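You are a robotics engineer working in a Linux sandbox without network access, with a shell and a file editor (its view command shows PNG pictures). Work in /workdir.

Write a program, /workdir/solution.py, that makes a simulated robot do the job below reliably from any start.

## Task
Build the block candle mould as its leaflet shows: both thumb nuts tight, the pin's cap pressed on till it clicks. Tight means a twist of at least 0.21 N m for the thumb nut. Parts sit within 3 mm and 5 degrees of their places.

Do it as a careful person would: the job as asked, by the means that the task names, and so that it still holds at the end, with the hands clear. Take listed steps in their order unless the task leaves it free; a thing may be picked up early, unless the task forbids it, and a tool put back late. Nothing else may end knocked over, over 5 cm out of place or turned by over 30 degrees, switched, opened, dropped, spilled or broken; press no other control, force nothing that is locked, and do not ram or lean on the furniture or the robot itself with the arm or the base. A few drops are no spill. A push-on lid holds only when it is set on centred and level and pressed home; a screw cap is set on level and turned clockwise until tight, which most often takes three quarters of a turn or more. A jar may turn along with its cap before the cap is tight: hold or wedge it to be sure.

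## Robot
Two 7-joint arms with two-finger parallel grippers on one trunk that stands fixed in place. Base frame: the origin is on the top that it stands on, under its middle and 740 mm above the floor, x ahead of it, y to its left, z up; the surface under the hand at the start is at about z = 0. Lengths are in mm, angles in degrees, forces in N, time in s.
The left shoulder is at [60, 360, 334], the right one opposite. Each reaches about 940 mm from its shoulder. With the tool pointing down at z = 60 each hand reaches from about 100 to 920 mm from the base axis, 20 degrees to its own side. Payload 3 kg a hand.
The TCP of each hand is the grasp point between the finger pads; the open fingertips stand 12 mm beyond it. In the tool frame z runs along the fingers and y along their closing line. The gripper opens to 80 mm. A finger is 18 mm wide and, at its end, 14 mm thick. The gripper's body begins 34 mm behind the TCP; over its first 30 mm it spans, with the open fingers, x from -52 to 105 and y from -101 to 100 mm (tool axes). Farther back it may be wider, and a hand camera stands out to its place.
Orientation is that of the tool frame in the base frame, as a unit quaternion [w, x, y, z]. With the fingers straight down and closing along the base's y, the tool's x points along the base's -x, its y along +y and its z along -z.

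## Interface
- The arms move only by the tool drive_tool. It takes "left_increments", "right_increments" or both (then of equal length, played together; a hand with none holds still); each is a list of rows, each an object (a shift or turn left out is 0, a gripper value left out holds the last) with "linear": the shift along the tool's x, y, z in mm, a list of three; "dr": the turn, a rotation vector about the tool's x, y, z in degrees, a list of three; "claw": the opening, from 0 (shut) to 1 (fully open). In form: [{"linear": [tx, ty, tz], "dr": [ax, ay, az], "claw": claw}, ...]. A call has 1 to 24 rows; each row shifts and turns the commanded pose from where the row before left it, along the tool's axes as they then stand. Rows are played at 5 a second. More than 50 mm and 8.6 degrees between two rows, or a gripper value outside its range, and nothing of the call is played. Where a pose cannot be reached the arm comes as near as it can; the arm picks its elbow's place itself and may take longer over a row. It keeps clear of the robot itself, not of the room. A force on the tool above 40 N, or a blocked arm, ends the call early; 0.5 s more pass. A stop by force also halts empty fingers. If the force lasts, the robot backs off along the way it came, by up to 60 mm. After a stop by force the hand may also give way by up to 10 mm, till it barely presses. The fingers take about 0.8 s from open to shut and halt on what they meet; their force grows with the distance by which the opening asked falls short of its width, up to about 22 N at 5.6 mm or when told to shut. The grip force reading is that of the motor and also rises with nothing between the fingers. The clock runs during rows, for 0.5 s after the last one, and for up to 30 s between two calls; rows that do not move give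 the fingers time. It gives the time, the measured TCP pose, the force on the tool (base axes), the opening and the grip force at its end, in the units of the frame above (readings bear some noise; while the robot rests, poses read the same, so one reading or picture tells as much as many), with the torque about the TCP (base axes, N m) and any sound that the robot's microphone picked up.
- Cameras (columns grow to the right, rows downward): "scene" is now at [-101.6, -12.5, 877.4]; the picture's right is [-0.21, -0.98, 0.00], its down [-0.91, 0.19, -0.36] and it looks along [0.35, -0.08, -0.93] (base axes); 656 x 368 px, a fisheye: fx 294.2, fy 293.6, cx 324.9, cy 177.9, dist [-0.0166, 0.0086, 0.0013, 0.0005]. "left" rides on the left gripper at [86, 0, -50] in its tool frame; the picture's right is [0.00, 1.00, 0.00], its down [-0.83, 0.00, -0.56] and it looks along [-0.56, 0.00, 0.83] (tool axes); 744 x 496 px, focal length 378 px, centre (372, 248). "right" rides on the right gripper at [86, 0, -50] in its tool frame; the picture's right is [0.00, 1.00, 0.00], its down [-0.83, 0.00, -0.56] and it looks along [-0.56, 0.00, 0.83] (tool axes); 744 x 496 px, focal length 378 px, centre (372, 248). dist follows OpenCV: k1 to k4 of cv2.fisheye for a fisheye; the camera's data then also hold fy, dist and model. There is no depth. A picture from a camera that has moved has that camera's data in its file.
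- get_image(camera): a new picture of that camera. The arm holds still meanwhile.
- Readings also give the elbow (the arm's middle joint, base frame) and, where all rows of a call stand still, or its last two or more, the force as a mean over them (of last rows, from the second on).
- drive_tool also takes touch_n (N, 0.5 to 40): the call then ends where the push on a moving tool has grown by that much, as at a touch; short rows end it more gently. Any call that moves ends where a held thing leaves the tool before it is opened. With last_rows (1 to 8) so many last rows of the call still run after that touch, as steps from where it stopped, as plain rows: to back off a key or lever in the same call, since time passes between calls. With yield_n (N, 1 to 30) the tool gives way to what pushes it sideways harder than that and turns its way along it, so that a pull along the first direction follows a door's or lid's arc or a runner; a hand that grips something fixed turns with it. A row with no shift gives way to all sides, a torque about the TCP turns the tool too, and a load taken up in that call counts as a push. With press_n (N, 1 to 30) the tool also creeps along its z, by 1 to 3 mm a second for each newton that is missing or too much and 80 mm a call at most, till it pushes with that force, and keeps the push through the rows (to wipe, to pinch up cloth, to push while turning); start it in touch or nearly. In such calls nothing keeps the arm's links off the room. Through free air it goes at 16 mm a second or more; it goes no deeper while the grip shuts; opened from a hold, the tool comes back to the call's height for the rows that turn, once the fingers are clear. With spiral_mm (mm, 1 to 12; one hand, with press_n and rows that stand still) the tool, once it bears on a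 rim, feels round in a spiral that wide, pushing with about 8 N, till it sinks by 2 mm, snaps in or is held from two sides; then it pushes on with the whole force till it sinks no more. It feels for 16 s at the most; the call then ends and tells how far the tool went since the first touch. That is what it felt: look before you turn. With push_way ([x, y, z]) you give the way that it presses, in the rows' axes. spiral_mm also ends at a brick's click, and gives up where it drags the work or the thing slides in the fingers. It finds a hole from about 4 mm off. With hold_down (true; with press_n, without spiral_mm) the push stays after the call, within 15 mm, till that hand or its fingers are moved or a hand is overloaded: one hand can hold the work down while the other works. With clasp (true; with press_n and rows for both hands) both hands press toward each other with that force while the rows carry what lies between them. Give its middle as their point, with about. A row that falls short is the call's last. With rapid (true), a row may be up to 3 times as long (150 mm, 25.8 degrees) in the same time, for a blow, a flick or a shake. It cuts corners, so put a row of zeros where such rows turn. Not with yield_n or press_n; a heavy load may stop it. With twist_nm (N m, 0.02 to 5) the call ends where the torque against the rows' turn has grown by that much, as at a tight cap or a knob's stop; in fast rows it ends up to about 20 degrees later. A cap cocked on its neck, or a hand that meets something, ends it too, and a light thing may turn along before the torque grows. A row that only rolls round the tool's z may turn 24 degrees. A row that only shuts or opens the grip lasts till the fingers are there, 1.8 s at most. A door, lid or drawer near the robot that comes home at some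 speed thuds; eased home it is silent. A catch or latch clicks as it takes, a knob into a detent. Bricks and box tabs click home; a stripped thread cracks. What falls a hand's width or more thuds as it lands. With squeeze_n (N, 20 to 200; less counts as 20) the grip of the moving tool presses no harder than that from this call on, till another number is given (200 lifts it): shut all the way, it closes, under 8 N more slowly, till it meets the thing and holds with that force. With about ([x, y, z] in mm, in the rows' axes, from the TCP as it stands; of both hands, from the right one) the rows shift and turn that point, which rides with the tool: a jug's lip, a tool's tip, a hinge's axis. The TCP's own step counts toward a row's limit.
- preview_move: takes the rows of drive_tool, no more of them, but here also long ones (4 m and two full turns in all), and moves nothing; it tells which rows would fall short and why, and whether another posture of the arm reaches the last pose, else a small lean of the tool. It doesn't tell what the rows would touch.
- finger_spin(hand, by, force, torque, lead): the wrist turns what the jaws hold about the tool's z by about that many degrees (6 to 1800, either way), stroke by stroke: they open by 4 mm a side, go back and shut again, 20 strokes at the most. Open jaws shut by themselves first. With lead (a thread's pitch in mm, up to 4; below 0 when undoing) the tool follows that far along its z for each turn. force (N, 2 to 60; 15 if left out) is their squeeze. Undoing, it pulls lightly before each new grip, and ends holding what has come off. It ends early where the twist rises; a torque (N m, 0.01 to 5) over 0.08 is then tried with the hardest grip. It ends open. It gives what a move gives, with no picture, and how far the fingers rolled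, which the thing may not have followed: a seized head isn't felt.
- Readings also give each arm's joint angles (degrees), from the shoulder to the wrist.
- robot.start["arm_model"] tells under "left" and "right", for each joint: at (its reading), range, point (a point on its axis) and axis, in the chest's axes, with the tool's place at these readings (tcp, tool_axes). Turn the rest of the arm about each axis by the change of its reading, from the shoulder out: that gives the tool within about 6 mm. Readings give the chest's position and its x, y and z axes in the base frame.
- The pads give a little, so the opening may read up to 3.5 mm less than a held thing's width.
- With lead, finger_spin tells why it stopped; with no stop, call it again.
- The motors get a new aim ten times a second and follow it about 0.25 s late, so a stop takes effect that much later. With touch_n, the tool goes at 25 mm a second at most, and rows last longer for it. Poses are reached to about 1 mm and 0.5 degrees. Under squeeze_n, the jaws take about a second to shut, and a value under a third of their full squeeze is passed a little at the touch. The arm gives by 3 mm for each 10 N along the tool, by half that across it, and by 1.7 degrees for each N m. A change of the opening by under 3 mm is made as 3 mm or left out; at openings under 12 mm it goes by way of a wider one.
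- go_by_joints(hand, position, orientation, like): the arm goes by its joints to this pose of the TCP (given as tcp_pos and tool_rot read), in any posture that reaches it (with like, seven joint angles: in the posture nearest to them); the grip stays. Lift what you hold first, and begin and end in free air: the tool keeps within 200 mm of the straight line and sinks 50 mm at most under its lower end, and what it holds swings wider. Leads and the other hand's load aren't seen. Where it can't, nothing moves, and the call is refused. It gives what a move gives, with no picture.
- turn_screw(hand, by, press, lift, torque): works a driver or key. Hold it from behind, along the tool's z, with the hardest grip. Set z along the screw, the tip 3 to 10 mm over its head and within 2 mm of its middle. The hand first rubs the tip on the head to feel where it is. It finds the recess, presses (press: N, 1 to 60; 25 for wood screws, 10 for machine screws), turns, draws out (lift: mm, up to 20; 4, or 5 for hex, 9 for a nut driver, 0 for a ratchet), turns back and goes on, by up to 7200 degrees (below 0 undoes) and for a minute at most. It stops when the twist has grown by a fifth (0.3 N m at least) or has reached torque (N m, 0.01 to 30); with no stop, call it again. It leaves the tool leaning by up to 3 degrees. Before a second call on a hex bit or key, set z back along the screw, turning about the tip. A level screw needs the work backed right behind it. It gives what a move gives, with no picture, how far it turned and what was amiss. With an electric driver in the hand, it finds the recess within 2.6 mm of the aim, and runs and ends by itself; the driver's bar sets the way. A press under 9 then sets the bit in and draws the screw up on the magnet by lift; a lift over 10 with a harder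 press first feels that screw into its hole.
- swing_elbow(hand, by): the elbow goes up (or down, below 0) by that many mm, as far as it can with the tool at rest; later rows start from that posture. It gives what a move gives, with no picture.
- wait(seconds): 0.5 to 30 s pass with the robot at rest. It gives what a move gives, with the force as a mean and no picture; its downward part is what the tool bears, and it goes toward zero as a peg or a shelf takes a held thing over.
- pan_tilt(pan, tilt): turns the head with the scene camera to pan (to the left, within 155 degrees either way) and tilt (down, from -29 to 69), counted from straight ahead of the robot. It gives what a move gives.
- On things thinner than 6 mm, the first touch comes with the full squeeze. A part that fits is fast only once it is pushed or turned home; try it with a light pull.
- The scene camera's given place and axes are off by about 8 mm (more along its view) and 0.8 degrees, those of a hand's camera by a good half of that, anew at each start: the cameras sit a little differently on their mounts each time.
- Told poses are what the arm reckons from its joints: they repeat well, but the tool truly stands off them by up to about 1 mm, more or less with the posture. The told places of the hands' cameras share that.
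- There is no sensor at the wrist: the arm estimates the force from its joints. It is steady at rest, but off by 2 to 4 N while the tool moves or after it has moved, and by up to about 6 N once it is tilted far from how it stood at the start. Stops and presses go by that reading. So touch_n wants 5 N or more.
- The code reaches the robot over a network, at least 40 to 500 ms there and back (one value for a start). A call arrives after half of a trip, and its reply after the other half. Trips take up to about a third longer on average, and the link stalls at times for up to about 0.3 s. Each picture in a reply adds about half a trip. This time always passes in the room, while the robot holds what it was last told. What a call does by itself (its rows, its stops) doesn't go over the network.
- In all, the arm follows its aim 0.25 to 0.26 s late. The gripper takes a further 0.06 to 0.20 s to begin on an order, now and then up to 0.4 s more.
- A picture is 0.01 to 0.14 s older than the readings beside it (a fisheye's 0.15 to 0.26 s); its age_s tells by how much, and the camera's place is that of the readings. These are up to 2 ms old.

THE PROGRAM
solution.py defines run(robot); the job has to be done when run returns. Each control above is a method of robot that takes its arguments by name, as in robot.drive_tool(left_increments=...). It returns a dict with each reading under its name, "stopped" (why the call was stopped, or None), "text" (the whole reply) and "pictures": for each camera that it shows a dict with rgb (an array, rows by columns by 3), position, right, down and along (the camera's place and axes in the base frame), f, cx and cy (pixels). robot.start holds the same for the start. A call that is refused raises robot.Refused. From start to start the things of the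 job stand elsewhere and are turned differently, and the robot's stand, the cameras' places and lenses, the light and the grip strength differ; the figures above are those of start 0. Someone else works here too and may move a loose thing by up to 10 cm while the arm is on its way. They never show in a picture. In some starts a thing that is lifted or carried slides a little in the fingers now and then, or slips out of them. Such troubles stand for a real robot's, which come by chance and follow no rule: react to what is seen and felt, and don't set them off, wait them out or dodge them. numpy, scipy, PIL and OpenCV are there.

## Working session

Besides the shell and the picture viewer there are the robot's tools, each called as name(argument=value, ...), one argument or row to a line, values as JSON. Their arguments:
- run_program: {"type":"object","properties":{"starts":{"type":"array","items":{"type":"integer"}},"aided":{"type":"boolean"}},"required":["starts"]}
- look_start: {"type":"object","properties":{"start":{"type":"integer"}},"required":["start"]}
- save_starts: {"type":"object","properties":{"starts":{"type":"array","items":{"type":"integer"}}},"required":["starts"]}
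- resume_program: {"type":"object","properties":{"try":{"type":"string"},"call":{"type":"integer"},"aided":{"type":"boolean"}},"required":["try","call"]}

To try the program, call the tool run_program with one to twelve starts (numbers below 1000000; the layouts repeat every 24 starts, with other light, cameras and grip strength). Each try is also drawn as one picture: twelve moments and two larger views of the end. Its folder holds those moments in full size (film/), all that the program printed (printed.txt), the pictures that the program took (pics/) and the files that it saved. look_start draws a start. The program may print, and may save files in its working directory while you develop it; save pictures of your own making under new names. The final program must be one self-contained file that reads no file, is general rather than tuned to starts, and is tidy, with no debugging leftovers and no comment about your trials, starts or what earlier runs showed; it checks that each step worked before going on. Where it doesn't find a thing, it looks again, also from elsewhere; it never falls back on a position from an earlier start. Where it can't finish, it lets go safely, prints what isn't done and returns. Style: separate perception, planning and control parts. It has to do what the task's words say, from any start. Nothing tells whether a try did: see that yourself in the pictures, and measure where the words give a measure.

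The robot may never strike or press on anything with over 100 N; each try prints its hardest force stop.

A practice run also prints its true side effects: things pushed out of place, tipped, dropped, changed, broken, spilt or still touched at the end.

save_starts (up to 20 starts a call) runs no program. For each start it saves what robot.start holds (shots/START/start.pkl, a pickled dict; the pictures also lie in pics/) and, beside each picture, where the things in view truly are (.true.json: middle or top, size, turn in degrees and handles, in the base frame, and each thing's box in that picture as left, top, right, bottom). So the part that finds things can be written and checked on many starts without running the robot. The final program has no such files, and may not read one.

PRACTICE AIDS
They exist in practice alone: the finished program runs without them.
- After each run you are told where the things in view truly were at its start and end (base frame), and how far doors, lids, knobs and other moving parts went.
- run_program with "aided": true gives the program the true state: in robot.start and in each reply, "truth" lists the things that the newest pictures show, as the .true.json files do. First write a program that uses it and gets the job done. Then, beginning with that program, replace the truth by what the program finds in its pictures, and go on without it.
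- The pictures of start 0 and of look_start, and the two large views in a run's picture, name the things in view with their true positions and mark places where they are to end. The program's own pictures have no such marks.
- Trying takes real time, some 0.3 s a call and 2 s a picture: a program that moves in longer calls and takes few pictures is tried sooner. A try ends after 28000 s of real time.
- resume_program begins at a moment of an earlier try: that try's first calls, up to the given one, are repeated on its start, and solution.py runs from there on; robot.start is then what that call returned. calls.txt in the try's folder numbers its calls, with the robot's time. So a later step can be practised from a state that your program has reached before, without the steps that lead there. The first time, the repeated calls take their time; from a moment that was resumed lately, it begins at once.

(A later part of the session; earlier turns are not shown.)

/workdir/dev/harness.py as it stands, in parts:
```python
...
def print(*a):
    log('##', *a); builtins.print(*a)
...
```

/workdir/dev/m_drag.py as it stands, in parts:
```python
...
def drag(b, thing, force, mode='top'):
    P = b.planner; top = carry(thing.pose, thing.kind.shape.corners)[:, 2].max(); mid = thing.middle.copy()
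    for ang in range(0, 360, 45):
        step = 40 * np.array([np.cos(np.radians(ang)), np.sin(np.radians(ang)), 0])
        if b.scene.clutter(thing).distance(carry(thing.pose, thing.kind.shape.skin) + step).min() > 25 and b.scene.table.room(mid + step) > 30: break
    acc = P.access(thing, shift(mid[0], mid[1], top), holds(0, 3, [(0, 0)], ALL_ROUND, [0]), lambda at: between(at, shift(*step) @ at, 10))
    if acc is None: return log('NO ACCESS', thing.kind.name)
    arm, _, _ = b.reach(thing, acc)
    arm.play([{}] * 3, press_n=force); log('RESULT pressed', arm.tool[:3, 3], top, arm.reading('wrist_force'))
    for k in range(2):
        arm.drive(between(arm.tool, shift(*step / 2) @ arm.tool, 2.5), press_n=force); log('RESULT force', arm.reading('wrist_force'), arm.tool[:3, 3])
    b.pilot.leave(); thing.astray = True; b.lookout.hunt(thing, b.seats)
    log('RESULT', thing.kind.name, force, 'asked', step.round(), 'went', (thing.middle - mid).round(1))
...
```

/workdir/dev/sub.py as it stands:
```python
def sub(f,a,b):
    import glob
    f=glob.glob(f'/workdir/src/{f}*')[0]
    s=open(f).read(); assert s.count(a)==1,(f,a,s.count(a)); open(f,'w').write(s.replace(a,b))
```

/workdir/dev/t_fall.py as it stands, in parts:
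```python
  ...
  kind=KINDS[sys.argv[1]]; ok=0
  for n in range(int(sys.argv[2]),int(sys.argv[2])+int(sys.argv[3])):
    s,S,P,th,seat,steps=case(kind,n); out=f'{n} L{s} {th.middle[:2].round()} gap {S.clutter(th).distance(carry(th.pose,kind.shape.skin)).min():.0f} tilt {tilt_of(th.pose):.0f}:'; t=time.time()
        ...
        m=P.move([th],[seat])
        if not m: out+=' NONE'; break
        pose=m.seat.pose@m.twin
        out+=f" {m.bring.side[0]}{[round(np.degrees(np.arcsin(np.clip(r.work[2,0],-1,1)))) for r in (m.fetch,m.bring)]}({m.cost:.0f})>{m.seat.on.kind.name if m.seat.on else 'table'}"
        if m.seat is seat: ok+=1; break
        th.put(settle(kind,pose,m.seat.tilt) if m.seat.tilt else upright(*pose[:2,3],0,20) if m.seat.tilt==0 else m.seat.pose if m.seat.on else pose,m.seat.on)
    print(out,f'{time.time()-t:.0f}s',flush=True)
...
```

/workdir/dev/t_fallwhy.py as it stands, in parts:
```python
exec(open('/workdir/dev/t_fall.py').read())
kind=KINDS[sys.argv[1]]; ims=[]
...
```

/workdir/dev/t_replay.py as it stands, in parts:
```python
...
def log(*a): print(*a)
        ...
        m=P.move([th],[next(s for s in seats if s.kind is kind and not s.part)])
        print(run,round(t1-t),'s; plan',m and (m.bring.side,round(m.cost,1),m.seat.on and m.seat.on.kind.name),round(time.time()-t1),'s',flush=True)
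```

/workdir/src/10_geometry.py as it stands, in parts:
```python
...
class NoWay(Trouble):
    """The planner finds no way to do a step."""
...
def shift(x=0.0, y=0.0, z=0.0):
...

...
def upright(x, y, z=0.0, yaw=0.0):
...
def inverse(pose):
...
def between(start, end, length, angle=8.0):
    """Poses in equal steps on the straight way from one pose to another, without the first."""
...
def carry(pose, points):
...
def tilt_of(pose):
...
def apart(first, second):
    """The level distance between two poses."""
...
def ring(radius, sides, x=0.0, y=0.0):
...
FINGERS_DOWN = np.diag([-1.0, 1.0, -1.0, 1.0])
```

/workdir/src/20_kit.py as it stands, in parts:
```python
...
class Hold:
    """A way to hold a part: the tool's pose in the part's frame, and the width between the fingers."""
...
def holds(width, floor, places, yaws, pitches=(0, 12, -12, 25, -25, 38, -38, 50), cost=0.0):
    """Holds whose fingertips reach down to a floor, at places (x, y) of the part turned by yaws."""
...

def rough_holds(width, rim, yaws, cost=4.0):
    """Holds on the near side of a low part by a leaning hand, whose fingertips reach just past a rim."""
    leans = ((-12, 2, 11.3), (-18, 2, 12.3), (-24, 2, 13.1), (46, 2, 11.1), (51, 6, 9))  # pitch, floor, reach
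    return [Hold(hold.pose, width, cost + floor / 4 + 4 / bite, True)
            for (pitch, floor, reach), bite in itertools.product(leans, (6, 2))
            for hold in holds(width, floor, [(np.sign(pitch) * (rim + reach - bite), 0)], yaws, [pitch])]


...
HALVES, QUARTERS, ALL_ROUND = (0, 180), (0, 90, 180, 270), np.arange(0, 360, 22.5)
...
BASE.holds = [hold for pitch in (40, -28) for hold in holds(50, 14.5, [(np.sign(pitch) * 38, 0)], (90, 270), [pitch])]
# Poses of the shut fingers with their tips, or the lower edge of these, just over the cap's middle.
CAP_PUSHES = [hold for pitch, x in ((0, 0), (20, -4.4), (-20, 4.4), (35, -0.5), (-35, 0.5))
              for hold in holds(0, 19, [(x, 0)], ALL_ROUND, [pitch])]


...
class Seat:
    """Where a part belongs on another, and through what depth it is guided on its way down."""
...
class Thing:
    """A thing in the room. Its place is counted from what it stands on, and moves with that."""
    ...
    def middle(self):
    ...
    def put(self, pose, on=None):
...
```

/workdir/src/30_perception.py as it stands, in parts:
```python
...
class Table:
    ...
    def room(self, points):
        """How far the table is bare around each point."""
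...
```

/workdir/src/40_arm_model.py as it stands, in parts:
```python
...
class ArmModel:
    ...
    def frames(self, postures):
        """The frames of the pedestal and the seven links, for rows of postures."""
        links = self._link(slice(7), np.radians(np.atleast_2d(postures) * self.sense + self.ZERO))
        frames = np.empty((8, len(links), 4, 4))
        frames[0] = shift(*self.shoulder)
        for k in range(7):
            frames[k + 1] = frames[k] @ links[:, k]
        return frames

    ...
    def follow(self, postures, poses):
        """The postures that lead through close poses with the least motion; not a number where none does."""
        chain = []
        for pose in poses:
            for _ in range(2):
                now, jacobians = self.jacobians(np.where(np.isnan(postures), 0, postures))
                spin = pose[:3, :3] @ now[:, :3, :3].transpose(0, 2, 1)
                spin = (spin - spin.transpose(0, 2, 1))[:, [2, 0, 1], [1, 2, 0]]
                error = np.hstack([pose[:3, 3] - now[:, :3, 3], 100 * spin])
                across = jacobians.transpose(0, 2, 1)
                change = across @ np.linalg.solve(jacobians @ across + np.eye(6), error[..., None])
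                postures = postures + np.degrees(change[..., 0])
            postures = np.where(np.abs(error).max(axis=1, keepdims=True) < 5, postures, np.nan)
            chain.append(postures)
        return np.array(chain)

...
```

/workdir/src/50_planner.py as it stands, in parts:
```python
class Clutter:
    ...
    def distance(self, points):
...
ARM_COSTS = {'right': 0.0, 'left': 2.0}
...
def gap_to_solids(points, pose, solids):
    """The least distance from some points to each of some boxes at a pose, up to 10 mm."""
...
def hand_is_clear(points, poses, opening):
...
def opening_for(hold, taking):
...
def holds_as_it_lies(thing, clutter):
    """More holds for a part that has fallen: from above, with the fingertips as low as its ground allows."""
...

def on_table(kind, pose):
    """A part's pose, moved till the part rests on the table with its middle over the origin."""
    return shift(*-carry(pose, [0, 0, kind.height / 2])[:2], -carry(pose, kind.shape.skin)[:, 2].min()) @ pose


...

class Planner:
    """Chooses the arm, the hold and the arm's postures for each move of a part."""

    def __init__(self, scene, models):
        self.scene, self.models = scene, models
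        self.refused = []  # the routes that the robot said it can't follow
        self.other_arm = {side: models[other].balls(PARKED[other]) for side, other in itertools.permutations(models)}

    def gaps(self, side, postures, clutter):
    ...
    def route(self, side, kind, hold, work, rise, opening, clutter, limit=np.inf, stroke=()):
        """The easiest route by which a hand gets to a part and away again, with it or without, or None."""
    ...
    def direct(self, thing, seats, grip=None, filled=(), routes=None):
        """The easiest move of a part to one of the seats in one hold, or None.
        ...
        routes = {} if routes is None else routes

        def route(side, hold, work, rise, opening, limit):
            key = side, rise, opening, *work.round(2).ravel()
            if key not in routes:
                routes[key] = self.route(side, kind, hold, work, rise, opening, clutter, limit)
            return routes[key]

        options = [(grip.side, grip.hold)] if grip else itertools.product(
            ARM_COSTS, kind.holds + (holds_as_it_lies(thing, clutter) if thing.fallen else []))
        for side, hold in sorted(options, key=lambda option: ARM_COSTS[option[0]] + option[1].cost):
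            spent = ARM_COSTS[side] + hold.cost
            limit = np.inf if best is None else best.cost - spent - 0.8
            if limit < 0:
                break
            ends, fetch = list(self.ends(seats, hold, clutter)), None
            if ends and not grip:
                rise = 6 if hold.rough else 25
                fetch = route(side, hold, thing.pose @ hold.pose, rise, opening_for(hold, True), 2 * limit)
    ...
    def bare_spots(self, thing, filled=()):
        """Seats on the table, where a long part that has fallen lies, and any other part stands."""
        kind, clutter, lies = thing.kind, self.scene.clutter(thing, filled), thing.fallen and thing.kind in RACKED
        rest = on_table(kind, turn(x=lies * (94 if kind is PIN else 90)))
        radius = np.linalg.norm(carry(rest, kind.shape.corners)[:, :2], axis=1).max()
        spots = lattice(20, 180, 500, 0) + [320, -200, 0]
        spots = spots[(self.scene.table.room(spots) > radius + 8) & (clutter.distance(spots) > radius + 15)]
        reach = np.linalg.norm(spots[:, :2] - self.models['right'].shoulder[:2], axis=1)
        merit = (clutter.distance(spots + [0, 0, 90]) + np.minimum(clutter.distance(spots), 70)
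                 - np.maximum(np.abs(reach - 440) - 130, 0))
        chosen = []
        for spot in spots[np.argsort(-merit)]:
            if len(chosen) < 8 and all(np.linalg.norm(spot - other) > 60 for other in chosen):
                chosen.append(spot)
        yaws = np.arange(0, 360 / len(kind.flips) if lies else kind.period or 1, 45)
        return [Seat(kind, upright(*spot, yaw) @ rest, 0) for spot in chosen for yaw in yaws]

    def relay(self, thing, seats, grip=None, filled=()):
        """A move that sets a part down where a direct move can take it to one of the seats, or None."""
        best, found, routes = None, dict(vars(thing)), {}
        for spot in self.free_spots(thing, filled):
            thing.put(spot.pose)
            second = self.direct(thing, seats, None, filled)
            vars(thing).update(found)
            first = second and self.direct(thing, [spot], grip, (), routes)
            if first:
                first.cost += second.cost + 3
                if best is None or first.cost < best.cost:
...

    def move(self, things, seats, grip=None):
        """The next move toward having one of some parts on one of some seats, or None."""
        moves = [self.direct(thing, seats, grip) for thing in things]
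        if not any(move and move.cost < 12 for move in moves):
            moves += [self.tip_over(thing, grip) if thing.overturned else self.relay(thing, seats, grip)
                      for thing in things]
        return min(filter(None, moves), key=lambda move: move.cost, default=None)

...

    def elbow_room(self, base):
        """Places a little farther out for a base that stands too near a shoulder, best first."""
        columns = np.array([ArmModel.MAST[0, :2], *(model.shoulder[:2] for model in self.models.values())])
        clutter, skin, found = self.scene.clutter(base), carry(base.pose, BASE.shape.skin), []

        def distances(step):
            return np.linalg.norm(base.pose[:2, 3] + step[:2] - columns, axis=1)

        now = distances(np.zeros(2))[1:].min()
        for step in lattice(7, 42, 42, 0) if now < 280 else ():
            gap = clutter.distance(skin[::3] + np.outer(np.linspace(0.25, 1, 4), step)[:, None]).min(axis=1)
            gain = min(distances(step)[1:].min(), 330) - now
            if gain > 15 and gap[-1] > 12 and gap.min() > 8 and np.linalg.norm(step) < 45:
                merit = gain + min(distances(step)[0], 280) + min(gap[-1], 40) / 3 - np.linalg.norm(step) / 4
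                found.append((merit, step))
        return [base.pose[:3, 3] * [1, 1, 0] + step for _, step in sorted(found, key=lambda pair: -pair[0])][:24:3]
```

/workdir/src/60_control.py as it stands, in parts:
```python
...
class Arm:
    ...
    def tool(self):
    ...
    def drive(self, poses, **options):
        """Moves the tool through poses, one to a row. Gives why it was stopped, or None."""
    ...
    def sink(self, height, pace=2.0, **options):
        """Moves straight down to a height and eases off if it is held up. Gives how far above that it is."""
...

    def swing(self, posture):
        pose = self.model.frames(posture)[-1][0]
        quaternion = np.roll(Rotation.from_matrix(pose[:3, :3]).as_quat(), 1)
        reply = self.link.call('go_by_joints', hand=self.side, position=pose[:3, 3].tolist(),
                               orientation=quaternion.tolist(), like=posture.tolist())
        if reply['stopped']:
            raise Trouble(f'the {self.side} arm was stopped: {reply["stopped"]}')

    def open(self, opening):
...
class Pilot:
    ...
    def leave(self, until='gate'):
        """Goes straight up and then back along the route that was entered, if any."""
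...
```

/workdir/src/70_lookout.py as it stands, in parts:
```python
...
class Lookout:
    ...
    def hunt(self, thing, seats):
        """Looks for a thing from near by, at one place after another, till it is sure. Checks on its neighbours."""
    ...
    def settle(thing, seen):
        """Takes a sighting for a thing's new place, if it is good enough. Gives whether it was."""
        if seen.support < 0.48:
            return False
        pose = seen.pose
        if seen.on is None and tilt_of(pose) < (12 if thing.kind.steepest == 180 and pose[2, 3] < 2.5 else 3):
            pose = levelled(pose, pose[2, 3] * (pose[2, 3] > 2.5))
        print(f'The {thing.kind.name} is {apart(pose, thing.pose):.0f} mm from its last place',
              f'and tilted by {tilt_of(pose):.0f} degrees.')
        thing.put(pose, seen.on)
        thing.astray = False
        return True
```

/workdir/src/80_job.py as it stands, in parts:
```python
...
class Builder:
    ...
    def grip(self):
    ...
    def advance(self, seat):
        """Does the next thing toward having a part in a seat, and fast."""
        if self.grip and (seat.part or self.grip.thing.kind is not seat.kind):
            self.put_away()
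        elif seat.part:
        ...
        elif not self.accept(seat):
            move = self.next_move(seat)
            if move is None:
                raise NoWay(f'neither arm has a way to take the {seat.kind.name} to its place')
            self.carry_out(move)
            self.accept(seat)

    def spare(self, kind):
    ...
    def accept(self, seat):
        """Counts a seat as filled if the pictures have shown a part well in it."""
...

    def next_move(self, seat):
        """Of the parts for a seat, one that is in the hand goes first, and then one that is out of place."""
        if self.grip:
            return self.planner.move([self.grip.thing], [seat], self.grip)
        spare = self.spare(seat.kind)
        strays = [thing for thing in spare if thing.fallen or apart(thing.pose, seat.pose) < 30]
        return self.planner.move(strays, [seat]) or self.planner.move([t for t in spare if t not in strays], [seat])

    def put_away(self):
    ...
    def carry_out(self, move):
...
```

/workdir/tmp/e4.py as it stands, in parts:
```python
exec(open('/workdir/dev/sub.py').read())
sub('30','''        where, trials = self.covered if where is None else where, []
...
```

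```bash
cd /workdir; cat src/30_perception.py
```

```text
# ================================================================================================
# Perception
# ================================================================================================

# Spans of hue (degrees), saturation, and brightness as a share of the picture's median.
PAINTS = {
    'metal': ((0, 360), (0, 0.3), (0.25, 9)), 'paper': ((0, 360), (0, 0.35), (0.5, 9)),
    'black': ((0, 360), (0, 0.45), (0, 0.7)), 'wood': ((18, 48), (0.2, 0.75), (0.3, 9)),
    'pink': ((305, 368), (0.12, 0.6), (0.5, 9)), 'red': ((345, 378), (0.4, 1), (0.3, 9)),
    'brass': ((25, 62), (0.5, 1), (0.3, 9)), 'teal': ((140, 215), (0.12, 1), (0.15, 9)),
    'amber': ((20, 55), (0.2, 0.9), (0.25, 9)),
}
LYING = (4, 4, 0.7, 0.3, 0.3, 4)  # how far a first guess at a thing on the table may be off
UNSEEN = 0.35  # what an edge counts for where a picture can't show it


@dataclass
class Sighting:
    pose: np.ndarray
    support: float  # the share of the edge points in view that lie on an edge of the picture
    points: int
    on: object = None  # the thing in whose seat or slot it is seen


def best_of(sightings):
    return max(sightings, key=lambda seen: seen.support, default=Sighting(shift(), 0.0, 0))


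class View:
    """One picture of a hand camera, with the pose of the tool and the camera's place on it."""

    def __init__(self, picture, tool, mount, opening):
        self.rgb = picture['rgb'].astype(np.float32)
        self.focal, self.centre = float(picture['f']), np.array([picture['cx'], picture['cy']]) - 0.5
        self.tool, self.mount, self.opening = tool, mount, opening
        self.in_front = [(tool, hand_solids(opening)[:6])]
        self._maps = {}

    def past(self, pose, solids):
        """The same picture, blind also where it shows a part in the hand."""
        view = copy.copy(self)
        view.in_front, view._maps = [*self.in_front, (pose, solids)], {}
        return view

    @property
    def camera(self):
        return self.tool @ self.mount

    @property
    def eye(self):
        return self.camera[:3, 3]

    def pixels(self, points):
        local = (points - self.eye) @ self.camera[:3, :3]
        return local[..., :2] / np.maximum(local[..., 2:], 1e-3) * self.focal + self.centre

    def cells(self, points):
        """Rows and columns of points; those outside the picture fall on its border."""
        at = np.clip(self.pixels(points) + 0.5, 0, np.array(self.rgb.shape[1::-1]) - 1).astype(int)
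        return at[..., 1], at[..., 0]

    def sample(self, image, points, shifts, ways=None):
        """An image's values at some points, with a row for each shift that moves them.

        With ways at the points, the image has a layer for each eighth of a half turn.
        """
        axes, (height, width) = self.camera[:3, :3].T, image.shape[-2:]
        x, y, depth = np.float32(axes @ (points - self.eye).T)[:, None] + np.float32(axes @ shifts.T)[:, :, None]
        depth = np.maximum(depth, 1e-3)
        x, y, (column, row) = x / depth, y / depth, (self.centre + 0.5).tolist()
        cells = (np.int32(np.clip(y * self.focal + row, 0, height - 1)) * width
                 + np.int32(np.clip(x * self.focal + column, 0, width - 1)))
        if ways is not None:
            across, down, away = np.float32(axes @ ways.T)
            cells += (np.int32(cv2.phase(across - x * away, down - y * away) * (8 / np.pi) + 0.5) & 7) * height * width
        return image.take(cells)

    def _kept(self, key, make):
        if key not in self._maps:
            self._maps[key] = make()
        return self._maps[key]

    @property
    def blind(self):
        """The picture's border, and where it shows the fingers."""
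        def make():
            mask = np.ones(self.rgb.shape[:2], np.uint8)
            mask[6:-6, 6:-6] = 0
            for pose, solids in self.in_front:
                for solid in solids:
                    skin = carry(pose, box_skin(solid, 20))
                    ahead = self.pixels(skin[(skin - self.eye) @ self.camera[:3, 2] > 10])
                    if len(ahead):
                        cv2.fillConvexPoly(mask, cv2.convexHull(ahead.round().astype(np.int32)), 1)
            return cv2.dilate(mask, np.ones((5, 5), np.uint8)) > 0
        return self._kept('blind', make)

    def painted(self, paint):
        """1 where the picture shows a paint, 0 where it doesn't, a half where it is blind or dazzled."""
        def make():
            hue, saturation, value = cv2.split(cv2.cvtColor(cv2.blur(self.rgb, (3, 3)), cv2.COLOR_RGB2HSV))
            hues, *spans = PAINTS[paint]
            mask = (hue - hues[0]) % 360 <= hues[1] - hues[0]
            for levels, (low, high) in zip((saturation, value / np.median(value[~self.blind])), spans):
                mask &= (levels >= low) & (levels <= high)
            glare = (value > 235) & ~mask
            return np.where(self.blind | glare, 0.5, mask).astype(np.float32)
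        return self._kept(paint, make)

    def edge_maps(self, spread):
        """For eight ways of an edge: how clear an edge of that way lies within so many pixels, up to 255."""
        def make():
            smooth = cv2.GaussianBlur(self.rgb, (0, 0), 0.8)
            gx, gy = (cv2.Sobel(smooth, -1, *order, scale=1 / 8) for order in ((1, 0), (0, 1)))
            rises = [np.linalg.norm(gy * np.float32(np.cos(way)) - gx * np.float32(np.sin(way)), axis=2)
                     for way in np.arange(8) * np.pi / 8]
            disc = cv2.getStructuringElement(cv2.MORPH_ELLIPSE, (2 * spread + 1,) * 2)
            maps = []
            for k in range(8):
                clear = np.clip((rises[k] - 1.5 * rises[k - 4] - 1) / 8, 0, 1)
                clear = cv2.blur(cv2.dilate(clear, disc), (spread | 1, spread | 1))
                maps.append(np.uint8(255 * np.where(self.blind, UNSEEN, clear)))
            return np.array(maps)
        return self._kept(spread, make)

    def sees(self, points, blockers):
        """Which points are in the picture and behind none of the (pose, boxes) blockers."""
        seen, rays = ~self.blind[self.cells(points)], self.eye - points
        lengths = np.linalg.norm(rays, axis=1)
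        for pose, solids in blockers:
            starts = pose[:3, :3].T @ (points - pose[:3, 3]).T
            paces = 1 / (pose[:3, :3].T @ rays.T / lengths + 1e-9)
            low, high = ((solids[:, side, :, None] + 0.3 - 0.6 * side - starts) * paces for side in (0, 1))
            enter, leave = np.minimum(low, high).max(axis=1), np.maximum(low, high).min(axis=1)
            seen &= ~((leave > 1.5) & (enter < np.minimum(leave, lengths))).any(axis=0)
        return seen

    def edge_offsets(self, at, across, reach):
        """How far across, in pixels, the picture's edge lies from each point, and if there is one."""
        steps = np.arange(-reach - 1, reach + 1.01, 0.5)
        beside = np.array([-1, 0, 1])[:, None] * (across[:, None, None, ::-1] * [1, -1])
        grid = at[:, None, None] + steps[:, None, None] * across[:, None, None] + beside
        samples = cv2.remap(self.rgb, grid.reshape(len(at), -1, 2).astype(np.float32), None, cv2.INTER_CUBIC)
        profile = samples.reshape(len(at), len(steps), 3, 3).mean(axis=2)
        rise = np.linalg.norm(profile[:, 2:] - profile[:, :-2], axis=2)
        before, here, after, steps = rise[:, :-2], rise[:, 1:-1], rise[:, 2:], steps[2:-2]
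        merit = here * (here >= before) * (here >= after) * np.exp(-0.5 * (steps / reach) ** 2)
        best = np.arange(len(at)), merit.argmax(axis=1)
        bend = np.minimum(before - 2 * here + after, -1e-6)[best]
        return steps[best[1]] + np.clip(0.25 * (before - after)[best] / bend, -0.25, 0.25), merit[best] > 6

    def outline(self, shape, pose, blockers):
        """The edge points of a shape that this picture should show, and the edges' ways."""
        points, ways = shape.seen_from(carry(inverse(pose), self.eye))
        seen = self.sees(carry(pose, points), [*blockers, (pose, shape.solids)])
        return points[seen], ways[seen]


def fit(views, shape, start, pivot, slack, blockers=(), reaches=(4, 3, 2, 1.5, 1.5)):
    """Draws a pose onto the pictures' edges. Slack is how far it may be off, in the pivot's axes."""
    def placed(step):
        return pivot @ nudge(step) @ inverse(pivot) @ start

    step, stiffness = np.zeros(6), 1 / np.square(slack)
    for reach in reaches:
        pose, rows = placed(step), [np.zeros((0, 8))]
        for view in views:
            points, ways = view.outline(shape, pose, blockers)
            if len(points):
                at = view.pixels(carry(pose, points))
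                across = unit(view.pixels(carry(pose, points + 0.1 * ways)) - at)[:, ::-1] * [1, -1]
                slopes = [((view.pixels(carry(placed(step + small), points)) - at) * across).sum(axis=1)
                          for small in np.eye(6) * 0.01]
                rows.append(np.c_[np.transpose(slopes) / 0.01, np.transpose(view.edge_offsets(at, across, reach))])
        rows = np.concatenate(rows)
        slopes, offsets, found, change = rows[:, :6], rows[:, 6], rows[:, 7] > 0, np.zeros(6)
        for _ in range(5):
            weights = found / (1 + ((offsets - slopes @ change) / max(0.35, reach / 4)) ** 2)
            change = np.linalg.solve(slopes.T * weights @ slopes + np.diag(stiffness),
                                     slopes.T * weights @ offsets - stiffness * step)
        step = step + change
    on_edge = found & (np.abs(offsets - slopes @ change) < 0.8)
    return Sighting(placed(step), on_edge.sum() / max(len(rows), 1), len(rows))


class Template:
    """Some of the edge points that pictures should show of a shape at one pose, for trying poses like it."""

    def __init__(self, views, shape, pose, grain, blockers, count=80):
        self.parts = []
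        for view in views:
            points, ways = view.outline(shape, pose, blockers)
            if len(points):
                share = len(points) / len(shape.seen_from(carry(inverse(pose), view.eye))[0]) / len(views)
                some = np.linspace(0, len(points) - 1, min(len(points), count)).astype(int)
                spread = int(np.clip(0.7 * grain * view.focal / np.linalg.norm(view.eye - pose[:3, 3]), 1, 6))
                self.parts.append((view, view.edge_maps(spread), points[some], ways[some], share))

    def merit(self, pose, shifts):
        """How well the points lie on the pictures' edges, for each shift that moves a pose."""
        merit = np.full(len(shifts), UNSEEN)
        for view, maps, points, ways, share in self.parts:
            clear = view.sample(maps, carry(pose, points), shifts, ways @ pose[:3, :3].T)
            merit += share * (clear.sum(axis=1) / (255 * len(points)) - UNSEEN)
        return merit


def paint_merit(views, kind, pose, shifts=np.zeros((1, 3))):
    """The share of a thing's spots that show its paint, when it is moved by each of the shifts."""
    spots = carry(pose, kind.spots)
    return np.mean([view.sample(view.painted(kind.paint), spots, shifts).mean(axis=1) for view in views], axis=0)


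def likely_poses(views, shape, trials, grain, blockers, span=50, count=80):
    """Trials are pairs of a pose and shifts for it. Gives the best of every patch and lie, best first.

    One template with a count of points serves for all the shifts within a span.
    """
    best = {}
    for pose, shifts in trials:
        groups = (shifts[:, :2] + span / 2) // span @ [1, 1000]
        for near in (shifts[groups == group] for group in np.unique(groups)):
            merit = Template(views, shape, shift(*near.mean(axis=0)) @ pose, grain, blockers, count).merit(pose, near)
            for k in np.argsort(-merit)[:6]:
                key = *((near[k, :2] + pose[:2, 3]) // 50), *np.round(1.4 * pose[:3, 2])
                if merit[k] > best.get(key, (-1,))[0]:
                    best[key] = merit[k], shift(*near[k]) @ pose
    return [pose for _, pose in sorted(best.values(), key=lambda pair: -pair[0])]


def lattice(step, *halves):
    """Points a step apart in a box around the origin."""
    axes = [np.arange(-(half // step), half // step + 1) * step for half in halves]
    return np.stack(np.meshgrid(*axes, indexing='ij'), -1).reshape(-1, len(halves)).astype(float)


def track(views, shape, pose, slack, blockers, pivot=None):
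    """Finds a shape about where it should be: tries poses within twice the slack, then fits the best."""
    pivot = pose if pivot is None else pivot
    corners = carry(inverse(pivot) @ pose, shape.corners)
    levers = np.radians([np.linalg.norm(np.delete(corners, axis, 1), axis=1).max() for axis in range(3)])
    spans = 2 * np.r_[slack[:3], levers * slack[3:]]
    grain = max(2.5 * np.linalg.norm(views[-1].eye - pose[:3, 3]) / views[-1].focal, spans.max() / 6.1)
    template = Template(views, shape, pose, grain, blockers)
    shifts, trials = lattice(grain, *spans[:3]) @ pivot[:3, :3].T, []
    for swing in lattice(grain, *spans[3:]):
        turned = pivot @ turn(*swing / levers) @ inverse(pivot) @ pose
        merit = template.merit(turned, shifts)
        merit -= 0.02 * (np.linalg.norm(shifts, axis=1) + np.linalg.norm(swing)) / spans.max()
        trials.append((merit.max(), shift(*shifts[merit.argmax()]) @ turned))
    starts = [pose, *(start for _, start in sorted(trials, key=lambda trial: -trial[0])[:2])]
    return best_of(fit(views, shape, start, pivot, slack, blockers, (6, 4, 3, 2, 1.5, 1.5)) for start in starts)


def find_again(views, shape, pose, slack, wide_slack, blockers, pivot=None, margin=0.15):
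    """Tracks a shape that should not have moved. Gives the sighting and whether it clearly did move."""
    steady = track(views, shape, pose, slack, blockers, pivot)
    if steady.support < 1 - margin:
        moved = track(views, shape, pose, wide_slack, blockers, pivot)
        if moved.support > steady.support + margin:
            return moved, True
    return steady, False


class Grip:
    """A part in a hand, and what the hand's pictures show of how it sits there."""
    FIRM, SLID = (0.2, 0.6, 0.2, 0.5, 0.1, 0.5), (2, 0.6, 4, 0.5, 4, 0.5)  # slacks in the tool's axes

    def __init__(self, side, thing, hold, pose, opening):
        self.side, self.thing, self.planned, self.opening = side, thing, hold, opening
        squared = as_step(pose @ hold.pose) * [1, 0, 1, 0, 1, 0]  # the pads centre the part and square it up
        self.pose = self.anchor = nudge(squared) @ inverse(hold.pose)
        self.squash = np.diag([1, opening / hold.width if thing.kind is PAD else 1, 1, 1])

    @property
    def hold(self):
        if self.planned.rough or is_near(self.planned.pose, inverse(self.pose), 1.5, 1.5):
            return self.planned
        return Hold(inverse(self.pose), self.planned.width)

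    def watch(self, view):
        """Fits the part to a picture of its hand. Gives the picture for looking past the part."""
        shape, frame = self.thing.kind.shape, view.tool @ self.squash
        seen, slid = find_again([view], shape, frame @ self.anchor, self.FIRM, self.SLID, (), view.tool, 0.08)
        if seen.support < 0.45:
            swung = best_of(track([view], shape, frame @ turn(y=pitch) @ self.anchor, self.SLID, (), view.tool)
                            for pitch in (-26, -13, 13, 26))
            if swung.support > seen.support + 0.25:
                seen, slid = swung, True
        if seen.support > 0.4:
            self.pose = inverse(frame) @ seen.pose
            self.pose[:3, :3] = Rotation.from_matrix(self.pose[:3, :3]).as_matrix()
            if slid:
                log('  SLID', as_step(self.pose @ inverse(self.anchor)))
                self.anchor = self.pose
        return view.past(view.tool @ self.pose, shape.solids)


def true_mount(views, poses):
    """The camera's place on the tool that lets a thing's poses in several pictures agree best, and their scatter."""
    def misses(steps):
        mount, pose = views[0].mount @ nudge(steps[:6]), poses[0] @ nudge(steps[6:])
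        return np.array([as_step(inverse(pose) @ view.tool @ mount @ inverse(view.camera) @ seen)
                         for view, seen in zip(views, poses)])

    def weighed(steps):
        return np.r_[(misses(steps) / [0.25, 0.25, 0.35, 0.15, 0.15, 0.05]).ravel(),
                     steps[:6] / [5, 5, 5, 0.35, 0.35, 0.35]]

    steps = least_squares(weighed, np.zeros(12), loss='soft_l1').x
    return views[0].mount @ nudge(steps[:6]), float(np.sqrt(np.mean(misses(steps)[:, :3] ** 2)))


def credit(views, kind, seen, share=0.0):
    """A sighting with its support lessened where the paint is wrong, or less than a share of the thing shows."""
    facing = sum(len(kind.shape.seen_from(carry(inverse(seen.pose), view.eye))[0]) for view in views)
    seen.support *= min(1, seen.points / max(30, share * facing)) * (1 + paint_merit(views, kind, seen.pose)[0]) / 2
    return seen


def fullest(kind, sightings):
    """The best sighting or, where a thing shows alike either way up, the one there that explains most edges."""
    best = best_of(sightings)
    middle = Thing(kind, best.pose).middle
    rivals = [seen for seen in sightings if np.linalg.norm(Thing(kind, seen.pose).middle - middle) < 8]
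    return max(rivals, key=lambda seen: seen.support * seen.points ** 0.15, default=best)


def attitudes(kind, yaw, step, spin_step):
    """Turns about its middle, some steps apart, that cover all the ways in which a thing can lie."""
    for tilt in np.linspace(0, kind.steepest, round(kind.steepest / step) + 1):
        sine = np.sin(np.radians(tilt))
        span = 360 if sine > 0.01 else kind.period
        spins = np.linspace(0, kind.period, max(1, round(kind.period * sine / spin_step)), endpoint=False)
        for swing in np.linspace(-span / 2, span / 2, max(1, round(span / step)), endpoint=False):
            for spin in spins:
                yield turn(z=yaw + swing) @ turn(x=tilt) @ turn(z=spin) @ shift(z=-kind.height / 2)


class Ground:
    """The heights of the known things around a point of the table."""
    GRAIN, CELLS, WINDOW = 2.0, 300, 175

    def __init__(self, middle, supports):
        self.middle, heights = middle, np.zeros(self.CELLS ** 2, np.float32)
        self.corner = middle - self.GRAIN * self.CELLS / 2
        for pose, solids in supports:
            points = carry(pose, np.concatenate([box_skin(solid, 0.7 * self.GRAIN) for solid in solids]))
            points = points[np.abs(points - middle)[:, :2].max(axis=1) < self.GRAIN * (self.CELLS / 2 - 1)]
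            np.maximum.at(heights, self._cells(points - self.corner), points[:, 2])
        self.heights = cv2.erode(heights.reshape(self.CELLS, -1), np.ones((3, 3)))

    def _cells(self, steps):
        return np.round(steps[:, :2] / self.GRAIN).astype(int) @ [self.CELLS, 1]

    def resting(self, shape, pose, shifts):
        """Level shifts, each raised till the shape just rests on the ground."""
        skin = carry(pose, shape.skin)
        skin = skin[np.argsort(skin[:, 2])]
        underside = skin[np.unique(skin[:, :2] // 6 @ [1, 1000], return_index=True)[1]]
        cells = self._cells(underside - self.corner)[:, None] + self._cells(shifts)
        rises = self.heights.take(cells, mode='clip') - np.float32(underside[:, 2:])
        return np.c_[shifts[:, :2], rises.max(axis=0)]

    def find(self, views, kind, shape, yaw, blockers):
        """Sightings of a thing that lies anyhow on this ground, the likeliest first."""
        reach = np.hypot(kind.girth, kind.height / 2)
        grain = np.clip(reach / 8, 3, 6)
        step, spin_step = np.minimum(np.degrees(1.5 * grain / np.array([reach, kind.girth])), 30)
        window, column, trials = lattice(grain, self.WINDOW, self.WINDOW, 0), np.outer(np.arange(2, 150, 4), UP), []
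        tint = np.mean([view.sample(view.painted(kind.paint), column + self.middle, window) for view in views], axis=0)
        window = window[cKDTree(window[tint.max(axis=1) > 0.45]).query(window)[0] < reach]
        for pose in (shift(*self.middle) @ pose for pose in attitudes(kind, yaw, step, spin_step)):
            shifts = self.resting(kind.shape, pose, window)
            trials.append((pose, shifts[paint_merit(views, kind, pose, shifts) >= 0.4]))
        trials = [(pose, lattice(grain / 2, *[grain / 2] * 3))
                  for pose in likely_poses(views, shape, trials, grain, (), 999, 36)[:120]]
        lean, spin = step / 2 if kind.steepest else 0.05, spin_step / 2 if kind.period else 0.01
        slack = np.array([*[grain / 2] * 3, lean, lean, spin])
        for pose in likely_poses(views, shape, trials, 0.7 * grain, blockers)[:16]:
            seen = track(views, shape, pose, slack, blockers, pose @ shift(z=kind.height / 2))
            gap = abs(self.resting(kind.shape, seen.pose, np.zeros((1, 3)))[0, 2])
            seen.support *= 1 - np.clip(gap - 1, 0, 5) / 20
            yield seen


class Table:
    """Where pictures from above show the table top bare, and where something covers it."""
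    GRAIN, CORNER, CELLS = 3.0, np.array([-90.0, -870.0]), (250, 460)

    def __init__(self, views):
        self.views = views
        grid = np.dstack([np.indices(self.CELLS).transpose(1, 2, 0) * self.GRAIN + self.CORNER,
                          np.zeros(self.CELLS)])
        before_robot = (np.abs(grid[..., :2] - [280, -80]) < [200, 380]).all(axis=2)
        bare = np.zeros(self.CELLS, np.uint8)
        for view in views:
            cells = view.cells(grid)
            tint = np.log(cv2.blur(view.rgb, (3, 3))[cells] + 1) @ [[-0.5, 0.5], [1, 0], [-0.5, -0.5]]
            seen = ~view.blind[cells]
            sample = tint[seen & before_robot]
            green, warm = np.median(sample[sample[:, 0] > np.percentile(sample[:, 0], 45)], axis=0)
            bare |= seen & (np.abs(tint - [1.3 * green, warm]) < [0.78 * green, 0.07]).all(axis=2)
        _, labels, stats, _ = cv2.connectedComponentsWithStats(cv2.morphologyEx(bare, cv2.MORPH_OPEN, np.ones((3, 3))))
        bare = np.uint8((labels > 0) & (stats[labels, cv2.CC_STAT_AREA] > 1000))
        top = cv2.fillConvexPoly(np.zeros_like(bare), cv2.convexHull(cv2.findNonZero(bare)), 1)
        self.points, self.covered = grid[top > 0], grid[top > bare]
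        self._room = cv2.distanceTransform(bare, cv2.DIST_L2, 5) * self.GRAIN

    def room(self, points):
        """How far the table is bare around each point."""
        cells = np.clip((points[..., :2] - self.CORNER) / self.GRAIN + 0.5, 0, np.subtract(self.CELLS, 1)).astype(int)
        return self._room[cells[..., 0], cells[..., 1]]

    def strangers(self, clutter):
        """Points on whatever covers the table ahead of the robot's feet, away from the known things."""
        points = self.covered[(np.abs(self.covered[:, 0] - 320) < 140)]
        return points[clutter.distance(points) > 40][::2] + [0, 0, 36]

    def find(self, kind, blockers, where=None, yaws=None):
        """Sightings of a kind that lies by itself on the table, best first."""
        grain = self.GRAIN * (2 if np.ptp(kind.shape.corners, axis=0).max() > 150 else 1)
        small = kind.girth < 20  # such a thing may pass for bare table, whose colour it mirrors
        where, trials = (self.points if small else self.covered) if where is None else where, []
        where = where[((where[:, :2] - self.CORNER) % grain == 0).all(axis=1)]
        rest = shift(*-carry(kind.rest, kind.spots[0])[:2]) @ kind.rest
        step = np.degrees(1.5 * grain / np.linalg.norm(carry(rest, kind.shape.skin)[:, :2], axis=1).max())
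        for yaw in np.arange(*(yaws or (0, kind.period or 1)), step):
            pose, shifts = turn(z=yaw) @ rest, where
            for spot in () if small else carry(pose, kind.spots):
                shifts = shifts[self.room(shifts + spot) <= 2 * self.GRAIN]
            shifts = shifts[self._apartness(kind, pose, shifts) >= 0.3]
            trials.append((pose, shifts[paint_merit(self.views, kind, pose, shifts) >= 0.45]))
        found = []
        for pose in likely_poses(self.views, kind.shape, trials, grain, blockers)[:8]:
            seen = credit(self.views, kind, fit(self.views, kind.shape, pose, shift(*pose[:3, 3]), LYING, blockers))
            alone = self._apartness(kind, seen.pose)[0]
            seen.support *= min(1, 0.5 + alone) if kind.girth > 40 else min(1, 0.06 + alone) ** 2
            found.append(seen)
        return sorted(found, key=lambda seen: -seen.support)

    def _apartness(self, kind, pose, shifts=np.zeros((1, 3))):
        """The share of a band around a thing in which the table is bare."""
        corners = carry(pose, kind.shape.corners)[:, :2].astype(np.float32)
        middle, size, angle = cv2.minAreaRect(corners)
        band = cv2.boxPoints((middle, np.add(size, 18), angle))
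        sides = np.roll(band, -1, axis=0) - band
        counts = np.round(16 * np.linalg.norm(sides, axis=1) / np.linalg.norm(sides, axis=1).sum())
        band = np.concatenate([corner + np.outer(np.arange(0.5, count) / count, side)
                               for corner, side, count in zip(band, sides, counts)])
        return (self.room(band + shifts[:, None, :2]) > 0).mean(axis=1)
```

```bash
cd /workdir; sleep 240; cat tmp/fall_wall.txt
```

```text
0 L20 [ 428. -278.] gap 15 tilt 90: r[20, 20](8)>table r[35, -55](5)>base 14s
1 L11 [ 164. -128.] gap 51 tilt 90: r[-24, 66](6)>base 3s
2 L20 [ 460. -147.] gap 18 tilt 90: r[-12, 78](9)>rack r[25, 25](4)>base 4s
3 L19 [ 262. -200.] gap 20 tilt 90: l[-24, 66](8)>base 1s
4 L17 [ 64. -60.] gap 7 tilt 90: r[-24, 66](7)>rack r[0, 0](1)>base 4s
5 L16 [196. -81.] gap 15 tilt 90: r[20, 20](6)>table r[-24, 66](3)>base 5s
6 L10 [ 163. -252.] gap 10 tilt 90: NONE 68s
7 L22 [ 53. -98.] gap 28 tilt 90: NONE 69s
8 L17 [ 185. -139.] gap 16 tilt 90: NONE 71s
9 L10 [ 535. -171.] gap 11 tilt 90: r[-12, 78](7)>rack r[0, 0](2)>base 3s
10 L18 [ 92. -34.] gap 46 tilt 90: r[-12, 78](9)>rack r[12, 12](3)>base 5s
11 L3 [434.  62.] gap 23 tilt 90: r[-12, 78](5)>rack r[0, 0](1)>base 2s
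12 L14 [172. -40.] gap 29 tilt 90: l[35, -55](6)>base 3s
13 L21 [ 173. -281.] gap 15 tilt 90: NONE 109s
14 L3 [412.  81.] gap 8 tilt 90: r[35, -55](4)>base 1s
15 L22 [453.   8.] gap 15 tilt 90: NONE 66s
16 L12 [ 236. -431.] gap 60 tilt 90: r[46, -44](3)>base 2s
17 L17 [ 137. -102.] gap 44 tilt 90: r[-24, 66](6)>rack r[0, 0](1)>base 5s
18 L21 [ 126. -235.] gap 52 tilt 90: NONE 97s
19 L14 [ 450. -103.] gap 40 tilt 90: r[20, 20](10)>table r[-24, 66](3)>base 13s
```

```bash
cd /workdir; export OMP_NUM_THREADS=1; cp -r src tmp/src_before_drag; cat > tmp/e1.py <<'E'
exec(open('/workdir/dev/sub.py').read())
sub('20','''def rough_holds(''','''def presses(floor, pitches):
    """Poses of the shut fingers with their tips, or the lower edge of these, at a height over the origin."""
    edges = np.sign(pitches) * (12 * np.sin(np.radians(np.abs(pitches))) - 9 * np.cos(np.radians(pitches)))
    return [hold for pitch, x in zip(pitches, edges) for hold in holds(0, floor, [(x, 0)], ALL_ROUND, [pitch])]


def rough_holds(''')
sub('20','''# Poses of the shut fingers with their tips, or the lower edge of these, just over the cap's middle.
CAP_PUSHES = [hold for pitch, x in ((0, 0), (20, -4.4), (-20, 4.4), (35, -0.5), (-35, 0.5))
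              for hold in holds(0, 19, [(x, 0)], ALL_ROUND, [pitch])]
''','''CAP_PUSHES, DRAGS = presses(19, (0, 20, -20, 35, -35)), presses(4, (0, 18, -18, 35, 47))
''')
sub('50','''def on_table(kind, pose):''','''def presses_on(thing):
    """Ways to set the shut fingertips on a part as it lies, on its middle or toward its corners."""
    skin, found, spots = carry(thing.pose, thing.kind.shape.skin), [], [thing.middle]
    for spot in thing.middle + 0.6 * (carry(thing.pose, thing.kind.shape.corners) - thing.middle):
        if all(np.linalg.norm((spot - other)[:2]) > 20 for other in spots):
            spots.append(spot)
    for rank, spot in enumerate(spots):
        top = shift(*spot[:2], skin[np.linalg.norm((skin - spot)[:, :2], axis=1) < 17, 2].max(initial=0))
        found += [Hold(inverse(thing.pose) @ top @ hold.pose, 0, hold.cost + 2 * bool(rank))
                  for hold in DRAGS if hand_is_clear(skin, [top @ hold.pose], 0)]
    return found


def on_table(kind, pose):''')
sub('50','''        reach = np.linalg.norm(spots[:, :2] - self.models['right'].shoulder[:2], axis=1)
        merit = (clutter.distance(spots + [0, 0, 90]) + np.minimum(clutter.distance(spots), 70)
                 - np.maximum(np.abs(reach - 440) - 130, 0))
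        chosen = []
        for spot in spots[np.argsort(-merit)]:
            if len(chosen) < 8 and all(np.linalg.norm(spot - other) > 60 for other in chosen):
                chosen.append(spot)
        yaws = np.arange(0, 360 / len(kind.flips) if lies else kind.period or 1, 45)
        return [Seat(kind, upright(*spot, yaw) @ rest, 0) for spot in chosen for yaw in yaws]
''','''        yaws = np.arange(0, 360 / len(kind.flips) if lies else kind.period or 1, 45)
        return [Seat(kind, upright(*spot, yaw) @ rest, 0) for spot in self.roomiest(spots, clutter) for yaw in yaws]

    def roomiest(self, spots, clutter):
        """Those few of some spots on the table, well apart, where the arms have most room, best first."""
        reach, chosen = np.linalg.norm(spots[:, :2] - self.models['right'].shoulder[:2], axis=1), []
        merit = (clutter.distance(spots + [0, 0, 90]) + np.minimum(clutter.distance(spots), 70)
                 - np.maximum(np.abs(reach - 440) - 130, 0) - np.maximum(260 - np.linalg.norm(spots, axis=1), 0))
        for spot in spots[np.argsort(-merit)]:
            if len(chosen) < 8 and all(np.linalg.norm(spot - other) > 60 for other in chosen):
                chosen.append(spot)
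        return chosen
''')
sub('50','''        moves = [self.direct(thing, seats, grip) for thing in things]
''','''        things = [thing for thing in things if grip or thing.on or self.can_take(thing)]
        moves = [self.direct(thing, seats, grip) for thing in things]
''')
sub('50','''    def move(self, things, seats, grip=None):''','''    def can_take(self, thing):
        clutter, kind = self.scene.clutter(thing), thing.kind
        return any(self.route(side, kind, hold, thing.pose @ hold.pose, 6, opening_for(hold, True), clutter)
                   for side, hold in itertools.product(ARM_COSTS, holds_for(thing, clutter)))

    def move(self, things, seats, grip=None):''')
sub('50','''        options = [(grip.side, grip.hold)] if grip else itertools.product(
            ARM_COSTS, kind.holds + (holds_as_it_lies(thing, clutter) if thing.fallen else []))
''','''        options = [(grip.side, grip.hold)] if grip else itertools.product(ARM_COSTS, holds_for(thing, clutter))
''')
sub('50','''def presses_on(thing):''','''def holds_for(thing, clutter):
    return thing.kind.holds + (holds_as_it_lies(thing, clutter) if thing.fallen else [])


def presses_on(thing):''')
sub('50','''    def elbow_room(self, base):''','''    def drag(self, thing):
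        """A level step that takes a part out into the open and the access for sliding it so, or None."""
        clutter, kind, start = self.scene.clutter(thing), thing.kind, thing.middle * [1, 1, 0]
        near, skin, spots = clutter.near(thing.pose, 400), carry(thing.pose, kind.shape.skin), []
        least_gap = min(gap_to_solids(near, thing.pose, kind.shape.solids).min(), 6) - 1.5
        for way in np.c_[ring(1, 24), np.zeros(24)]:
            ahead = start + way * (((skin - start) @ way).max() + 10)
            for step in np.outer(np.arange(10, 181, 10), way):
                if gap_to_solids(near, shift(*step) @ thing.pose, kind.shape.solids).min() < least_gap:
                    break
                if step @ way >= 30 and self.scene.table.room(ahead + step) > 0:
                    spots.append(start + step)
        steps = [spot - start for spot in self.roomiest(np.reshape(spots, (-1, 3)), clutter)]
        choices = sorted(presses_on(thing), key=lambda hold: hold.cost)
        for sure, step in itertools.product((True, False), steps):
            if self.can_take(Thing(kind, shift(*step) @ thing.pose), clutter) is sure:
                access = self.access(thing, thing.pose, choices, along(step))
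                if access:
                    return step, access
        return None

    def elbow_room(self, base):''')
sub('50','''    def can_take(self, thing):
        clutter, kind = self.scene.clutter(thing), thing.kind
        return any(self.route(side, kind, hold,''','''    def can_take(self, thing, clutter):
        return any(self.route(side, thing.kind, hold,''')
sub('50','self.can_take(thing)]','self.can_take(thing, self.scene.clutter(thing))]')
sub('50','''class Planner:''','''def along(step):
    """The motion of a tool that goes through a step, as a function of its first pose."""
    return lambda start: between(start, shift(*step) @ start, 10)


class Planner:''')
sub('80','lambda at: between(at, shift(*step) @ at, 10))','along(step))')
sub('60','''    def swing(self, posture):
        pose = self.model''','''    def drag(self, step):
        """Bears lightly on what lies under the fingertips and slides it through a level step. Gives how far."""
        self.sink(self.tool[2, 3] - 12, touch_n=6)
        start = self.tool
        self.drive(between(start, shift(*step) @ start, 4), press_n=8, push_way=(-start[2, :3]).tolist())
        return (self.tool - start)[:3, 3] * [1, 1, 0]

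    def swing(self, posture):
        pose = self.model''')
sub('80','''            move = self.next_move(seat)
            if move is None:
                raise NoWay(f'neither arm has a way to take the {seat.kind.name} to its place')
            self.carry_out(move)
            self.accept(seat)
''','''            self.bring_nearer(seat)
            self.accept(seat)
''')
sub('80','''    def next_move(self, seat):
        """Of the parts for a seat, one that is in the hand goes first, and then one that is out of place."""
        if self.grip:
            return self.planner.move([self.grip.thing], [seat], self.grip)
        spare = self.spare(seat.kind)
        strays = [thing for thing in spare if thing.fallen or apart(thing.pose, seat.pose) < 30]
        return self.planner.move(strays, [seat]) or self.planner.move([t for t in spare if t not in strays], [seat])
''','''    def bring_nearer(self, seat):
        """Moves a part to a seat or toward it: the one in the hand, else one that is out of place, else any."""
        spare = [self.grip.thing] if self.grip else self.spare(seat.kind)
        strays = [thing for thing in spare if thing.fallen or apart(thing.pose, seat.pose) < 30]
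        for things in (strays, [thing for thing in spare if thing not in strays]):
            move = self.planner.move(things, [seat], self.grip)
            if move:
                return self.carry_out(move)
            for thing in things:
                drag = None if self.grip or thing.on else self.planner.drag(thing)
                if drag:
                    return self.drag_out(thing, *drag)
        raise NoWay(f'neither arm has a way to take the {seat.kind.name} to its place')

    def drag_out(self, thing, step, access):
        """Slides a part that no hand can take into the open, and looks where it has got to."""
        log('DRAG', thing.kind.name, thing.middle.round(), step.round())
        arm, _, _ = self.reach(thing, access)
        thing.put(shift(*arm.drag(step)) @ thing.pose)
        thing.astray = True
        self.pilot.leave()
        self.lookout.hunt(thing, self.seats)
''')
sub('70','''        print(f'The {thing.kind.name} is {apart(pose, thing.pose):.0f} mm from its last place',
              f'and tilted by {tilt_of(pose):.0f} degrees.')
        thing.put(pose, seen.on)
        thing.astray = False
''','''        expected = thing.middle
        thing.put(pose, seen.on)
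        thing.astray = False
        print(f'The {thing.kind.name} is found {np.linalg.norm((thing.middle - expected)[:2]):.0f} mm',
              f'from where it was thought to be, tilted by {tilt_of(pose):.0f} degrees.')
''')
E
python3 tmp/e1.py; python3 - <<'E'
import re
s=open('/workdir/dev/t_fall.py').read()
s=s.replace("        if not m: out+=' NONE'; break\n","""        if not m:
            t0=time.time(); d=P.drag(th)
            if not d: out+=f' NONE({time.time()-t0:.0f}s)'; break
            out+=f' DRAG{d[0][:2].round()}{d[1][1].side[0]}{tilt_of(d[1][1].work@FINGERS_DOWN):.0f}({d[1][1].cost:.0f},{time.time()-t0:.0f}s)'; th.put(shift(*d[0])@th.pose); continue
""").replace("for n in range(int(sys.argv[2]),int(sys.argv[2])+int(sys.argv[3])):","for n in (map(int,sys.argv[2].split(',')) if ',' in sys.argv[2] else range(int(sys.argv[2]),int(sys.argv[2])+int(sys.argv[3]))):").replace('range(5)','range(7)')
open('/workdir/dev/t_fall.py','w').write(s)
s=open('/workdir/dev/t_replay.py').read()
s=s.replace("        print(run,round","""        for _ in range(2):
          if not m:
            d=P.drag(th); print('drag',d and (d[0].round(),d[1][1].side,round(d[1][1].cost,1)),round(time.time()-t1))
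            if not d: break
            th.put(shift(*d[0])@th.pose); m=P.move([th],[next(s for s in seats if s.kind is kind and not s.part)])
        print(run,round""")
open('/workdir/dev/t_replay.py','w').write(s)
E
tail -5 tmp/fall_wall.txt; (python3 dev/t_fall.py "fluted wall" 6,7,8,13,15,18 > tmp/fall_wall2.txt 2>&1 &) ; timeout 560 python3 dev/t_replay.py "041_start0:fluted wall:0" "041_start13:post:0" "041_start2:fluted wall:0"; cat tmp/fall_wall2.txt
```

```text
15 L22 [453.   8.] gap 15 tilt 90: NONE 66s
16 L12 [ 236. -431.] gap 60 tilt 90: r[46, -44](3)>base 2s
17 L17 [ 137. -102.] gap 44 tilt 90: r[-24, 66](6)>rack r[0, 0](1)>base 5s
18 L21 [ 126. -235.] gap 52 tilt 90: NONE 97s
19 L14 [ 450. -103.] gap 40 tilt 90: r[20, 20](10)>table r[-24, 66](3)>base 13s
  SEEK fluted wall [139.1  32.2   0.8  89.7   9.    9.4] 0.93 None [0.21, 0.23, 0.26, 0.93]
The fluted wall is found 162 mm from where it was thought to be, tilted by 90 degrees.
drag (array([-47., 174.,   0.]), 'right', np.float64(4.8)) 14
drag (array([-30.,  52.,   0.]), 'right', np.float64(1.6)) 27
041_start0 27 s; plan None 27 s
  SEEK post [167.8  18.8   9.8  78.4  64.   80.9] 0.64 None [0.38, 0.43, 0.63, 0.64]
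The post is found 105 mm from where it was thought to be, tilted by 90 degrees.
drag (array([174.,  47.,   0.]), 'right', np.float64(0.8)) 2
041_start13 34 s; plan ('left', np.float64(3.9), 'base') 5 s
  SEEK fluted wall [ 228.7  -53.5    9.2  -68.2   83.9 -100. ] 0.74 None [0.55, 0.73, 0.73, 0.74]
The fluted wall is found 114 mm from where it was thought to be, tilted by 90 degrees.
drag (array([ 70., 121.,   0.]), 'right', np.float64(1.1)) 3
drag (array([30.,  0.,  0.]), 'right', np.float64(0.0)) 6
041_start2 30 s; plan None 6 s
6 L10 [ 163. -252.] gap 10 tilt 90: DRAG[-68.  18.]l0(11,40s) r[35, 35](16)>table r[35, -55](3)>base 61s
```

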